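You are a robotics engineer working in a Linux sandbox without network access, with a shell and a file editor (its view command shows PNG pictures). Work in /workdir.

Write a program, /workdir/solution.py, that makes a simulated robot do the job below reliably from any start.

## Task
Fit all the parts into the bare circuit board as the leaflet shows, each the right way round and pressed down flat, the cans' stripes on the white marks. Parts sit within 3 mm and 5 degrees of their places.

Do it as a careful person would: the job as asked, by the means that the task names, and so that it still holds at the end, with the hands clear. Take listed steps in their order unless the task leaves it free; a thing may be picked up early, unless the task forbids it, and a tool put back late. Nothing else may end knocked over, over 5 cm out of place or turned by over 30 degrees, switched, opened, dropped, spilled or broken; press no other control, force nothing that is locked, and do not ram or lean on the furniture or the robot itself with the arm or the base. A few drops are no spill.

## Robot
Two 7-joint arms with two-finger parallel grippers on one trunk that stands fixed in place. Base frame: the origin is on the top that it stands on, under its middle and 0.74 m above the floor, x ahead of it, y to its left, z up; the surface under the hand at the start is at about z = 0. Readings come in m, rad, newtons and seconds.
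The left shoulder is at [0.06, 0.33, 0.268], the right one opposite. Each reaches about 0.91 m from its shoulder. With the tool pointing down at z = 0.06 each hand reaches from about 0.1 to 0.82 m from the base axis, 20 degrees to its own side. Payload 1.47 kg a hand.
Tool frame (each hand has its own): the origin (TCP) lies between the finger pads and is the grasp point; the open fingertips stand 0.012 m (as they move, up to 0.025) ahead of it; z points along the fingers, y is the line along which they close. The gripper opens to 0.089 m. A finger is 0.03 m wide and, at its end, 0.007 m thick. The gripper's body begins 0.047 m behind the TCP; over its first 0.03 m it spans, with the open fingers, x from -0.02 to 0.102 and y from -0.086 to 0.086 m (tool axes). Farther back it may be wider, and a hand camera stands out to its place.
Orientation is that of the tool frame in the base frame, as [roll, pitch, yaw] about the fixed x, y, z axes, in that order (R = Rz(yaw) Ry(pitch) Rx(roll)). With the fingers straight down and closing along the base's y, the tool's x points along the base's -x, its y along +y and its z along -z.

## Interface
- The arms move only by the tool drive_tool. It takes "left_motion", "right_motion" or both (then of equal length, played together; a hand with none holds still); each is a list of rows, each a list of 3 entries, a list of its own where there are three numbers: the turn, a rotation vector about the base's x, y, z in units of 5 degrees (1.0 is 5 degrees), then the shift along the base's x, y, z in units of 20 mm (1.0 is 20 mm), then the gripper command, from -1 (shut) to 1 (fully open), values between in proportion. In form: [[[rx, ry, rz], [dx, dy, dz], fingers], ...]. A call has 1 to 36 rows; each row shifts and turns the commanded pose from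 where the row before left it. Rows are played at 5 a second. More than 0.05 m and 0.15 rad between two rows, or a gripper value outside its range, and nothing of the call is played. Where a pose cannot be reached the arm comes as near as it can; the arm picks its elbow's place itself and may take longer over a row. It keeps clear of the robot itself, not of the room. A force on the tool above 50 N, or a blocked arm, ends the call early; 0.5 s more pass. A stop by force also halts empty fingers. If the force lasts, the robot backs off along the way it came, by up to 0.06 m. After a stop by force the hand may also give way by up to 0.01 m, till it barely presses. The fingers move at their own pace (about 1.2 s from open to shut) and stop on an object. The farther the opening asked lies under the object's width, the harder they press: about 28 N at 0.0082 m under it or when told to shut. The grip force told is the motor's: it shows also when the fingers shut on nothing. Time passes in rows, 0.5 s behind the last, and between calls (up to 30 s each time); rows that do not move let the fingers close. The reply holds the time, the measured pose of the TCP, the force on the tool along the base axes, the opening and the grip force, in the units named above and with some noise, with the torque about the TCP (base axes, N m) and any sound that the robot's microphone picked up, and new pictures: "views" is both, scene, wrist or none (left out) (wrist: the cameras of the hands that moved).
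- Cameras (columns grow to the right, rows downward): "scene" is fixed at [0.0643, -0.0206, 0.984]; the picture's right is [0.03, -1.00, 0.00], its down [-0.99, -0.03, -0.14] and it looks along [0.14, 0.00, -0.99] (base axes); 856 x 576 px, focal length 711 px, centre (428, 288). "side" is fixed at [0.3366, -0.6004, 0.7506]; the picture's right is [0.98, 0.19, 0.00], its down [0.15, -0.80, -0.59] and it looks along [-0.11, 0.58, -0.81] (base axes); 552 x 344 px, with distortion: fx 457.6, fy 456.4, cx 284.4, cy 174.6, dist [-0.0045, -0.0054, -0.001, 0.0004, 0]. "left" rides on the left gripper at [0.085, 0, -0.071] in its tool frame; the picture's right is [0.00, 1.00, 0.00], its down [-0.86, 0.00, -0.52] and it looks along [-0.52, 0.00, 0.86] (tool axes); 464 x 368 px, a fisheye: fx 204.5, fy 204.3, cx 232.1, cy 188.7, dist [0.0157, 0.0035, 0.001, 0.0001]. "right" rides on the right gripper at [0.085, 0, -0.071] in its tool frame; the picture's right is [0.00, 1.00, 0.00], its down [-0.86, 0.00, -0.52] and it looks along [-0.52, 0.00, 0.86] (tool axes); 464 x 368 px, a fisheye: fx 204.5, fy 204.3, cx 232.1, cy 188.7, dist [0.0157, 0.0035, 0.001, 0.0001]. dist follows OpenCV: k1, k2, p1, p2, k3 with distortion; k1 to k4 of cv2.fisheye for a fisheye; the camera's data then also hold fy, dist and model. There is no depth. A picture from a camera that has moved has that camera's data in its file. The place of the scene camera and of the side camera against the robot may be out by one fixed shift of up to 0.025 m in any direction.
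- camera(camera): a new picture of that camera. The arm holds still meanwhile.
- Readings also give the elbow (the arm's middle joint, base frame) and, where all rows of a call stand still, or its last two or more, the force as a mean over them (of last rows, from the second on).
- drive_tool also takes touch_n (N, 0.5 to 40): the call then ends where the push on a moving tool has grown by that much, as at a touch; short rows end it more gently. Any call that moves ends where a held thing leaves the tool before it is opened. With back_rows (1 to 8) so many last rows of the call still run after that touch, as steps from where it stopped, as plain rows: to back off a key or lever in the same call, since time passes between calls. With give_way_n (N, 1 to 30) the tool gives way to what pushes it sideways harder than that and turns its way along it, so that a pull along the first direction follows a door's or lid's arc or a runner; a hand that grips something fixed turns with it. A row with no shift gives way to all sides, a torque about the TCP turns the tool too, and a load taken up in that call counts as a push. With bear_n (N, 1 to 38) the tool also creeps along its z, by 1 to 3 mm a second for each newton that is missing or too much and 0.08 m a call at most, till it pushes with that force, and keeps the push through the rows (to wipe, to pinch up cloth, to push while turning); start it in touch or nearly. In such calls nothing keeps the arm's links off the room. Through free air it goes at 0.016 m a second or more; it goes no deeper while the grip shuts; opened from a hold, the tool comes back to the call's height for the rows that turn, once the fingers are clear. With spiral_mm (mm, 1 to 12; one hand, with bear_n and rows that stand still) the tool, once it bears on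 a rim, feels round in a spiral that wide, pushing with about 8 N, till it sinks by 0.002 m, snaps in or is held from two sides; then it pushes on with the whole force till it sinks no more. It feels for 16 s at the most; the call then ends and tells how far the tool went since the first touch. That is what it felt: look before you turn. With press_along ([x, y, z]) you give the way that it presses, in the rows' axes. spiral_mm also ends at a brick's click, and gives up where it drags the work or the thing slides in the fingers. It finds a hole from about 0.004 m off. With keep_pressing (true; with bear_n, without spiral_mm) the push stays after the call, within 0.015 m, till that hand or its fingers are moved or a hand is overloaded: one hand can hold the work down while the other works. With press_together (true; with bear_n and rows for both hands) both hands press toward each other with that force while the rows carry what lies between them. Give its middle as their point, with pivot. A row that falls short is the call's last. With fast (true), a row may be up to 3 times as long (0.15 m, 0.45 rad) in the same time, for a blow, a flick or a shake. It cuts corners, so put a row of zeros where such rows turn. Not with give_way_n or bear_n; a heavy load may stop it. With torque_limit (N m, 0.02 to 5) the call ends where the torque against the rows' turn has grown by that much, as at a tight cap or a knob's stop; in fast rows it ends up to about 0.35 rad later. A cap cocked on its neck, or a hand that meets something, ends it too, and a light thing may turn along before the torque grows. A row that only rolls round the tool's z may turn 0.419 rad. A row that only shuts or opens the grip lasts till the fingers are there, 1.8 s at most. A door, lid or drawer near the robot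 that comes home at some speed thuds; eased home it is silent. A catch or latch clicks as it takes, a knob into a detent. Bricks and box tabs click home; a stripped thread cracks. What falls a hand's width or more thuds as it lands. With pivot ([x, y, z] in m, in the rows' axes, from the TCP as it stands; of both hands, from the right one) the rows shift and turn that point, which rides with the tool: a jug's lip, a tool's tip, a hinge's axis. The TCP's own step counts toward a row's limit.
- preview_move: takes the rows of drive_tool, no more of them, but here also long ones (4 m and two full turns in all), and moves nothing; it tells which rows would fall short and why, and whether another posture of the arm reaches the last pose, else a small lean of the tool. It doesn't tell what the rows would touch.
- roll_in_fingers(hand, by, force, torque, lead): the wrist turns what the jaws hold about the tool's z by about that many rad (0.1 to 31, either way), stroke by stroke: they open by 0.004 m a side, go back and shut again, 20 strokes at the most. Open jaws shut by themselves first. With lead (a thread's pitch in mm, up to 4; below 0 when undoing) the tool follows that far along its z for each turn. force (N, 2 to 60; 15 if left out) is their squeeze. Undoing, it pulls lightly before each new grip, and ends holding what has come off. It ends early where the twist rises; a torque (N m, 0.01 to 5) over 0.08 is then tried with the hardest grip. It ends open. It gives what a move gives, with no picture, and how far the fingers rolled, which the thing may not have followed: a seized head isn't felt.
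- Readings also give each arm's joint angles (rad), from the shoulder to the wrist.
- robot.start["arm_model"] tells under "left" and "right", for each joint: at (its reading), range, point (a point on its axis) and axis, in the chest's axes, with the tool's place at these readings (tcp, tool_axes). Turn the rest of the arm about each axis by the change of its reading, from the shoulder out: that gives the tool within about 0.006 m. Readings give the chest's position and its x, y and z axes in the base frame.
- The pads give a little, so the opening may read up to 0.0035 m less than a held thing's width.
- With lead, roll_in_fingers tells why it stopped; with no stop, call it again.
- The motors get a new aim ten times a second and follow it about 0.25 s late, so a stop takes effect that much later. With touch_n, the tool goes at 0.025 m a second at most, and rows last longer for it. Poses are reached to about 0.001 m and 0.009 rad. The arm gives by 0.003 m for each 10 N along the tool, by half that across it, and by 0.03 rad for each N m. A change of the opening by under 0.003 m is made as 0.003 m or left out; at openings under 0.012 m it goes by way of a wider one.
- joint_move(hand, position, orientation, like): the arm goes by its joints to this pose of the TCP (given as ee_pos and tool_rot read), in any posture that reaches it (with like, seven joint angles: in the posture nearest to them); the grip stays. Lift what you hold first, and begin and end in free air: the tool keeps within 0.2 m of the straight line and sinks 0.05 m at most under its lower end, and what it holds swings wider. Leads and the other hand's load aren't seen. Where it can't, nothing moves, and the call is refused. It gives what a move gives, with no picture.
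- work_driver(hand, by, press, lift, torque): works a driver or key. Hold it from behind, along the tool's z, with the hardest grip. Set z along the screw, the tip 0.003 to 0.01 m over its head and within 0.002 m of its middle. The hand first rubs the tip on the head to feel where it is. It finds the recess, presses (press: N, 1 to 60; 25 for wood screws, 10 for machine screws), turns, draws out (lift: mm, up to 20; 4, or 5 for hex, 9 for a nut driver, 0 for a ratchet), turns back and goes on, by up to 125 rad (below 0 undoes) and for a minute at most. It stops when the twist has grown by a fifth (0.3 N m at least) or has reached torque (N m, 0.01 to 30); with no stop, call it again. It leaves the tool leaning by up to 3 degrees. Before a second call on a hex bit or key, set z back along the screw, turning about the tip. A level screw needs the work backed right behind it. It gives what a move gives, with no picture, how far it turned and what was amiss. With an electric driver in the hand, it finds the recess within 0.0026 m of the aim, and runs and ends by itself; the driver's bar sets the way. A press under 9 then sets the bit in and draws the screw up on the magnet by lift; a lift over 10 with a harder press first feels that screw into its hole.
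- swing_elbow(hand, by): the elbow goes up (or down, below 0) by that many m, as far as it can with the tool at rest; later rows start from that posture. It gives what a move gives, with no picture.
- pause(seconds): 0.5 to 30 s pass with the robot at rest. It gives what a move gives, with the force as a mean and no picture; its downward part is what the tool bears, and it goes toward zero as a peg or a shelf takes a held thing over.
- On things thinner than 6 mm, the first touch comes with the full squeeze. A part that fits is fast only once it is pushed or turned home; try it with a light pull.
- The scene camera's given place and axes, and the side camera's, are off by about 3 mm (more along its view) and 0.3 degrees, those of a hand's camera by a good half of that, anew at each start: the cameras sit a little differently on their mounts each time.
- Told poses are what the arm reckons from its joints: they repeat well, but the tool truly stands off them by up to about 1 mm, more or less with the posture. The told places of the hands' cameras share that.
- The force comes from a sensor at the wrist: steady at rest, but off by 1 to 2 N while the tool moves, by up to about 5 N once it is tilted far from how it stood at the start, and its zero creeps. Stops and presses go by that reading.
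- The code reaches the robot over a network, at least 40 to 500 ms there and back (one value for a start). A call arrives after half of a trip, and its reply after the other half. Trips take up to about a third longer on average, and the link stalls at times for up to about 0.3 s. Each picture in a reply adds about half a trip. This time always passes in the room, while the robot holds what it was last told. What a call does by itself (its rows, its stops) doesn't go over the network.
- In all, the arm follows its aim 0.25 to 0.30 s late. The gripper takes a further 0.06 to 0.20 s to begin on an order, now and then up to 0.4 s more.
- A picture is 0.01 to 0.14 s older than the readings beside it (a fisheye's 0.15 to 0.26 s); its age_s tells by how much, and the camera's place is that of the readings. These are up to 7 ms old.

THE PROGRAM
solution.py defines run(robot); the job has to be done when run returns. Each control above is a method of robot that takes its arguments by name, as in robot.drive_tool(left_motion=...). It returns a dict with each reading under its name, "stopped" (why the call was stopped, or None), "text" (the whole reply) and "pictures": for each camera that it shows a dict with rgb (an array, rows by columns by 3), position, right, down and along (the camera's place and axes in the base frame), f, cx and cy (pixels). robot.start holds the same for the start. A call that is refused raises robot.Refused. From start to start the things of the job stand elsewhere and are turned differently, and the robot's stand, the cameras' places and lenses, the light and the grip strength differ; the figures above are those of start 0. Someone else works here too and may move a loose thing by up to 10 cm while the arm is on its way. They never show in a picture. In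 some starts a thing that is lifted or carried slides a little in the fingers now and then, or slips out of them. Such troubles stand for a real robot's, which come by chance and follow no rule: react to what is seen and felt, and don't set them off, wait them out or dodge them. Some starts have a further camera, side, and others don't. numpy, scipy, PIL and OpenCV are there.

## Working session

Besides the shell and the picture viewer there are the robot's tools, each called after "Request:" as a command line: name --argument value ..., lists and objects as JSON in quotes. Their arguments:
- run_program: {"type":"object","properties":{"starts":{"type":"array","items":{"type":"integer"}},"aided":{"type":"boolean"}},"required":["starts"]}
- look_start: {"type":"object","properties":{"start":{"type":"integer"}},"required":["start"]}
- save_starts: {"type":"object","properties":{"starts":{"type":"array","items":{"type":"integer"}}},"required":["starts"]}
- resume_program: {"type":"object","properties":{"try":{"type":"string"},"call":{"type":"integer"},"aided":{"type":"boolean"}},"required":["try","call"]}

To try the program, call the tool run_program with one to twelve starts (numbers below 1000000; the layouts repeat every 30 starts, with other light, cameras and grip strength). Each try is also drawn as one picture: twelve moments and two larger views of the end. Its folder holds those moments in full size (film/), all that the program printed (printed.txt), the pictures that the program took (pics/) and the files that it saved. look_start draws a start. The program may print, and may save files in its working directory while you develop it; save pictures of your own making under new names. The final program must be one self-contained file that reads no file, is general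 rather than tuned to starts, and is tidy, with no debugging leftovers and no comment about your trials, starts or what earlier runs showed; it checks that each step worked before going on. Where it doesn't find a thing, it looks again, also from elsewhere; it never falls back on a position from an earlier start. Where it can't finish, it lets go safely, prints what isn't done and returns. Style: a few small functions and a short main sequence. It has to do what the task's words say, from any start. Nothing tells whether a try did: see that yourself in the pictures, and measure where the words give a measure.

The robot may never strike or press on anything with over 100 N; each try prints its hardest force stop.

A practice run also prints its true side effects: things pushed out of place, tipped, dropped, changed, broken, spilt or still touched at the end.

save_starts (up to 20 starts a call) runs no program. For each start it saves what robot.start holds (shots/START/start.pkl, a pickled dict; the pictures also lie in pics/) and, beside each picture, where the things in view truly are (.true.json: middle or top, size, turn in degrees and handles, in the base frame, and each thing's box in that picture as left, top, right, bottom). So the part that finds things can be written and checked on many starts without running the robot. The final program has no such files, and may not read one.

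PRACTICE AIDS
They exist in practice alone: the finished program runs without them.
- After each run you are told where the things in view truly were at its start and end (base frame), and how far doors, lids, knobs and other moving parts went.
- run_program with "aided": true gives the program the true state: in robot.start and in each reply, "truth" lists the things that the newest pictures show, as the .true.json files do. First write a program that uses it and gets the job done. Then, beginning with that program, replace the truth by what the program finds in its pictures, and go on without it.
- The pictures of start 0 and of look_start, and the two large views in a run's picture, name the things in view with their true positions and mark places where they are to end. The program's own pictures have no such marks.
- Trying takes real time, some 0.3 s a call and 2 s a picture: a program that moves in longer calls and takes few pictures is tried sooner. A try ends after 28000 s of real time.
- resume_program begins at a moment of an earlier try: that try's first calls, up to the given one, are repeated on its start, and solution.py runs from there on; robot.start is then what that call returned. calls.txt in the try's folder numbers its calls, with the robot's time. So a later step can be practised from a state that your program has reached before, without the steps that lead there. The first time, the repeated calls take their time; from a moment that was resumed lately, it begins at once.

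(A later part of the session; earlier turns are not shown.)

Request:
run_program --starts '[4,5,6,8,9]' --aided true

```text
start 4: the program ran to its end; ended at 2665 s after 1216 calls; force stops 0; side effects: none; picture: runs/035_start4/film.png
truly, at the start (base frame, m): round buzzer middle [0.198, 0.163, 0.016], turned -90.0 degrees; blue relay middle [0.198, -0.223, 0.019], turned -90.0 degrees; green terminal connector middle [0.198, 0.287, 0.02], turned -90.0 degrees; small transformer middle [0.198, 0.225, 0.02], turned -90.0 degrees; red film capacitor middle [0.198, -0.285, 0.021], turned -90.0 degrees; red film capacitor middle [0.198, -0.347, 0.021], turned -90.0 degrees; orange blade fuse middle [0.26, 0.287, 0.017], turned -90.0 degrees; orange blade fuse middle [0.26, 0.225, 0.017], turned -90.0 degrees; black can capacitor middle [0.322, 0.287, 0.024], turned -90.0 degrees; black can capacitor middle [0.322, 0.225, 0.024], turned -90.0 degrees; black can capacitor middle [0.26, 0.163, 0.024], turned -90.0 degrees; green control card middle [0.259, -0.223, 0.025], turned -90.0 degrees; heat sink middle [0.323, -0.232, 0.03], turned -90.0 degrees; heat sink middle [0.323, -0.338, 0.03], turned -90.0 degrees; copper ring inductor middle [0.26, -0.291, 0.03], turned -90.0 degrees; brown can capacitor middle [0.26, -0.347, 0.031], turned -90.0 degrees
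truly, at the end (base frame, m): round buzzer middle [0.217, -0.004, 0.022], turned 90.0 degrees; blue relay middle [0.198, -0.223, 0.019], turned -90.0 degrees; green terminal connector middle [0.198, 0.287, 0.02], turned -90.0 degrees; small transformer middle [0.198, 0.225, 0.02], turned -90.0 degrees; red film capacitor middle [0.198, -0.285, 0.021], turned -90.0 degrees; red film capacitor middle [0.198, -0.347, 0.021], turned -90.0 degrees; orange blade fuse middle [0.253, 0.054, 0.031], turned 90.0 degrees; orange blade fuse middle [0.26, 0.225, 0.017], turned -90.0 degrees; black can capacitor middle [0.322, 0.287, 0.024], turned -90.0 degrees; black can capacitor middle [0.322, 0.225, 0.024], turned -90.0 degrees; black can capacitor middle [0.26, 0.163, 0.024], turned -90.0 degrees; green control card middle [0.259, -0.223, 0.025], turned -90.0 degrees; heat sink middle [0.377, -0.112, 0.008], turned -108.0 degrees; heat sink middle [0.323, -0.338, 0.03], turned -90.0 degrees; copper ring inductor middle [0.26, -0.291, 0.03], turned -90.0 degrees; brown can capacitor middle [0.26, -0.347, 0.031], turned -90.0 degrees
BZ: forced drop
BZ: the part has to be laid in the open first
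F2: forced drop
F2: the part has to be laid in the open first
Q2: forced drop
Q2: the part was not found
Q2: the part was not found
Q2: the part was not found
Q2: the part was not found
Q2: the part was not found
Q2: the part was not found
tilts {'BZ': 3}
BZ:1drop F2:1drop Q2:0drop cpu 1948

start 5: the program ran to its end; ended at 1744 s after 807 calls; force stops 0; side effects: none; picture: runs/035_start5/film.png
truly, at the start (base frame, m): round buzzer middle [0.198, 0.163, 0.016], turned -90.0 degrees; blue relay middle [0.198, -0.223, 0.019], turned -90.0 degrees; green terminal connector middle [0.198, 0.287, 0.02], turned -90.0 degrees; small transformer middle [0.198, 0.225, 0.02], turned -90.0 degrees; red film capacitor middle [0.198, -0.285, 0.021], turned -90.0 degrees; red film capacitor middle [0.198, -0.347, 0.021], turned -90.0 degrees; orange blade fuse middle [0.26, 0.287, 0.017], turned -90.0 degrees; orange blade fuse middle [0.26, 0.225, 0.017], turned -90.0 degrees; black can capacitor middle [0.322, 0.287, 0.024], turned -90.0 degrees; black can capacitor middle [0.322, 0.225, 0.024], turned -90.0 degrees; black can capacitor middle [0.26, 0.163, 0.024], turned -90.0 degrees; green control card middle [0.259, -0.223, 0.025], turned -90.0 degrees; heat sink middle [0.323, -0.232, 0.03], turned -90.0 degrees; heat sink middle [0.323, -0.338, 0.03], turned -90.0 degrees; copper ring inductor middle [0.26, -0.291, 0.03], turned -90.0 degrees; brown can capacitor middle [0.26, -0.347, 0.031], turned -90.0 degrees
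truly, at the end (base frame, m): round buzzer middle [0.198, 0.163, 0.016], turned -90.0 degrees; blue relay middle [0.198, -0.223, 0.019], turned -90.0 degrees; green terminal connector middle [0.207, 0.054, 0.026], turned -90.0 degrees; small transformer middle [0.198, 0.225, 0.02], turned -90.0 degrees; red film capacitor middle [0.198, -0.285, 0.021], turned -90.0 degrees; red film capacitor middle [0.198, -0.347, 0.021], turned -90.0 degrees; orange blade fuse middle [0.26, 0.287, 0.017], turned -90.0 degrees; orange blade fuse middle [0.26, 0.225, 0.017], turned -90.0 degrees; black can capacitor middle [0.322, 0.287, 0.024], turned -90.0 degrees; black can capacitor middle [0.322, 0.225, 0.024], turned -90.0 degrees; black can capacitor middle [0.26, 0.163, 0.024], turned -90.0 degrees; green control card middle [0.202, -0.034, 0.031], turned -90.0 degrees; heat sink middle [0.323, -0.232, 0.03], turned -90.0 degrees; heat sink middle [0.323, -0.338, 0.03], turned -90.0 degrees; copper ring inductor middle [0.249, -0.114, 0.036], turned -90.0 degrees; brown can capacitor middle [0.26, -0.347, 0.031], turned -90.0 degrees
J1: forced drop
J1: the part has to be laid in the open first
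U1: forced drop
U1: the part has to be laid in the open first
U1: the part slipped out of the fingers
L1: forced drop
L1: the right hand did not get where it was sent
L1: the fingers did not close on the part as planned
L1: the right hand did not get where it was sent
L1: the part has to be laid in the open first
tilts {}
J1:1drop U1:1drop L1:1drop cpu 689

start 6: the program ran to its end; ended at 770 s after 400 calls; force stops 0; side effects: none; picture: runs/035_start6/film.png
truly, at the start (base frame, m): round buzzer middle [0.198, 0.163, 0.016], turned -90.0 degrees; blue relay middle [0.198, -0.223, 0.019], turned -90.0 degrees; green terminal connector middle [0.198, 0.287, 0.02], turned -90.0 degrees; small transformer middle [0.198, 0.225, 0.02], turned -90.0 degrees; red film capacitor middle [0.198, -0.285, 0.021], turned -90.0 degrees; red film capacitor middle [0.198, -0.347, 0.021], turned -90.0 degrees; orange blade fuse middle [0.26, 0.287, 0.017], turned -90.0 degrees; orange blade fuse middle [0.26, 0.225, 0.017], turned -90.0 degrees; black can capacitor middle [0.322, 0.287, 0.024], turned -90.0 degrees; black can capacitor middle [0.322, 0.225, 0.024], turned -90.0 degrees; black can capacitor middle [0.26, 0.163, 0.024], turned -90.0 degrees; green control card middle [0.259, -0.223, 0.025], turned -90.0 degrees; heat sink middle [0.323, -0.232, 0.03], turned -90.0 degrees; heat sink middle [0.323, -0.338, 0.03], turned -90.0 degrees; copper ring inductor middle [0.26, -0.291, 0.03], turned -90.0 degrees; brown can capacitor middle [0.26, -0.347, 0.031], turned -90.0 degrees
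truly, at the end (base frame, m): round buzzer middle [0.198, 0.163, 0.016], turned -90.0 degrees; blue relay middle [0.198, -0.223, 0.019], turned -90.0 degrees; green terminal connector middle [0.198, 0.287, 0.02], turned -90.0 degrees; small transformer middle [0.198, 0.225, 0.02], turned -90.0 degrees; red film capacitor middle [0.198, -0.285, 0.021], turned -90.0 degrees; red film capacitor middle [0.198, -0.347, 0.021], turned -90.0 degrees; orange blade fuse middle [0.26, 0.287, 0.017], turned -90.0 degrees; orange blade fuse middle [0.26, 0.225, 0.017], turned -90.0 degrees; black can capacitor middle [0.322, 0.287, 0.024], turned -90.0 degrees; black can capacitor middle [0.261, 0.022, 0.03], turned -90.0 degrees; black can capacitor middle [0.26, 0.163, 0.024], turned -90.0 degrees; green control card middle [0.259, -0.223, 0.025], turned -90.0 degrees; heat sink middle [0.323, -0.232, 0.03], turned -90.0 degrees; heat sink middle [0.289, -0.026, 0.036], turned -90.0 degrees; copper ring inductor middle [0.26, -0.291, 0.03], turned -90.0 degrees; brown can capacitor middle [0.255, -0.076, 0.037], turned -90.0 degrees
C2: forced drop
Q1: forced drop
C4: forced drop
tilts {}
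C2:1drop Q1:1drop C4:1drop cpu 304

start 8: the program ran to its end; ended at 1368 s after 627 calls; force stops 0; side effects: none; picture: runs/035_start8/film.png
truly, at the start (base frame, m): round buzzer middle [0.198, 0.163, 0.016], turned -90.0 degrees; blue relay middle [0.198, -0.223, 0.019], turned -90.0 degrees; green terminal connector middle [0.198, 0.287, 0.02], turned -90.0 degrees; small transformer middle [0.198, 0.225, 0.02], turned -90.0 degrees; red film capacitor middle [0.198, -0.285, 0.021], turned -90.0 degrees; red film capacitor middle [0.198, -0.347, 0.021], turned -90.0 degrees; orange blade fuse middle [0.26, 0.287, 0.017], turned -90.0 degrees; orange blade fuse middle [0.26, 0.225, 0.017], turned -90.0 degrees; black can capacitor middle [0.322, 0.287, 0.024], turned -90.0 degrees; black can capacitor middle [0.322, 0.225, 0.024], turned -90.0 degrees; black can capacitor middle [0.26, 0.163, 0.024], turned -90.0 degrees; green control card middle [0.259, -0.223, 0.025], turned -90.0 degrees; heat sink middle [0.323, -0.232, 0.03], turned -90.0 degrees; heat sink middle [0.323, -0.338, 0.03], turned -90.0 degrees; copper ring inductor middle [0.26, -0.291, 0.03], turned -90.0 degrees; brown can capacitor middle [0.26, -0.347, 0.031], turned -90.0 degrees
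truly, at the end (base frame, m): round buzzer middle [0.198, 0.163, 0.016], turned -90.0 degrees; blue relay middle [0.198, -0.223, 0.019], turned -90.0 degrees; green terminal connector middle [0.198, 0.287, 0.02], turned -90.0 degrees; small transformer middle [0.198, 0.225, 0.02], turned -90.0 degrees; red film capacitor middle [0.198, -0.285, 0.021], turned -90.0 degrees; red film capacitor middle [0.198, -0.347, 0.021], turned -90.0 degrees; orange blade fuse middle [0.26, 0.287, 0.017], turned -90.0 degrees; orange blade fuse middle [0.278, 0.054, 0.032], turned -90.0 degrees; black can capacitor middle [0.238, 0.022, 0.03], turned -90.0 degrees; black can capacitor middle [0.322, 0.225, 0.024], turned -90.0 degrees; black can capacitor middle [0.26, 0.163, 0.024], turned -90.0 degrees; green control card middle [0.259, -0.223, 0.025], turned -90.0 degrees; heat sink middle [0.323, -0.232, 0.03], turned -90.0 degrees; heat sink middle [0.323, -0.338, 0.03], turned -90.0 degrees; copper ring inductor middle [0.26, -0.291, 0.03], turned -90.0 degrees; brown can capacitor middle [0.26, -0.347, 0.031], turned -90.0 degrees
F1: forced drop
F1: the part has to be laid in the open first
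C3: forced drop
C3: the part has to be laid in the open first
T1: forced drop
T1: the part has to be laid in the open first
tilts {'F1': 6, 'C3': 2}
F1:1drop,top C3:2drop T1:1drop cpu 415

start 9: the program ran to its end; ended at 1509 s after 739 calls; force stops 0; side effects: tht card is still touched; picture: runs/035_start9/film.png
truly, at the start (base frame, m): round buzzer middle [0.198, 0.163, 0.016], turned -90.0 degrees; blue relay middle [0.198, -0.223, 0.019], turned -90.0 degrees; green terminal connector middle [0.198, 0.287, 0.02], turned -90.0 degrees; small transformer middle [0.198, 0.225, 0.02], turned -90.0 degrees; red film capacitor middle [0.198, -0.285, 0.021], turned -90.0 degrees; red film capacitor middle [0.198, -0.347, 0.021], turned -90.0 degrees; orange blade fuse middle [0.26, 0.287, 0.017], turned -90.0 degrees; orange blade fuse middle [0.26, 0.225, 0.017], turned -90.0 degrees; black can capacitor middle [0.322, 0.287, 0.024], turned -90.0 degrees; black can capacitor middle [0.322, 0.225, 0.024], turned -90.0 degrees; black can capacitor middle [0.26, 0.163, 0.024], turned -90.0 degrees; green control card middle [0.259, -0.223, 0.025], turned -90.0 degrees; heat sink middle [0.323, -0.232, 0.03], turned -90.0 degrees; heat sink middle [0.323, -0.338, 0.03], turned -90.0 degrees; copper ring inductor middle [0.26, -0.291, 0.03], turned -90.0 degrees; brown can capacitor middle [0.26, -0.347, 0.031], turned -90.0 degrees
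truly, at the end (base frame, m): round buzzer middle [0.198, 0.163, 0.016], turned -90.0 degrees; blue relay middle [0.207, -0.112, 0.025], turned -90.0 degrees; green terminal connector middle [0.198, 0.287, 0.02], turned -90.0 degrees; small transformer middle [0.198, 0.225, 0.02], turned -90.0 degrees; red film capacitor middle [0.198, -0.285, 0.021], turned -90.0 degrees; red film capacitor middle [0.203, -0.076, 0.027], turned -90.0 degrees; orange blade fuse middle [0.26, 0.287, 0.017], turned -90.0 degrees; orange blade fuse middle [0.26, 0.225, 0.017], turned -90.0 degrees; black can capacitor middle [0.322, 0.287, 0.024], turned -90.0 degrees; black can capacitor middle [0.322, 0.225, 0.024], turned -90.0 degrees; black can capacitor middle [0.26, 0.163, 0.024], turned -90.0 degrees; green control card middle [0.261, 0.114, 0.019], turned 7.0 degrees; heat sink middle [0.323, -0.232, 0.03], turned -90.0 degrees; heat sink middle [0.323, -0.338, 0.03], turned -90.0 degrees; copper ring inductor middle [0.26, -0.291, 0.03], turned -90.0 degrees; brown can capacitor middle [0.26, -0.347, 0.031], turned -90.0 degrees
K1: forced drop
K1: the right hand did not get where it was sent
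K1: the part has to be laid in the open first
C6: forced drop
C6: the part has to be laid in the open first
U1: forced drop
U1: the fingers did not close on the part as planned
U1: the part has to be laid in the open first
U1: the part slipped out of the fingers
U1: the fingers did not close on the part as planned
U1: the fingers did not close on the part as planned
U1: the part has to be laid in the open first
tilts {'C6': 2}
K1:1drop C6:1drop U1:0drop cpu 521
```

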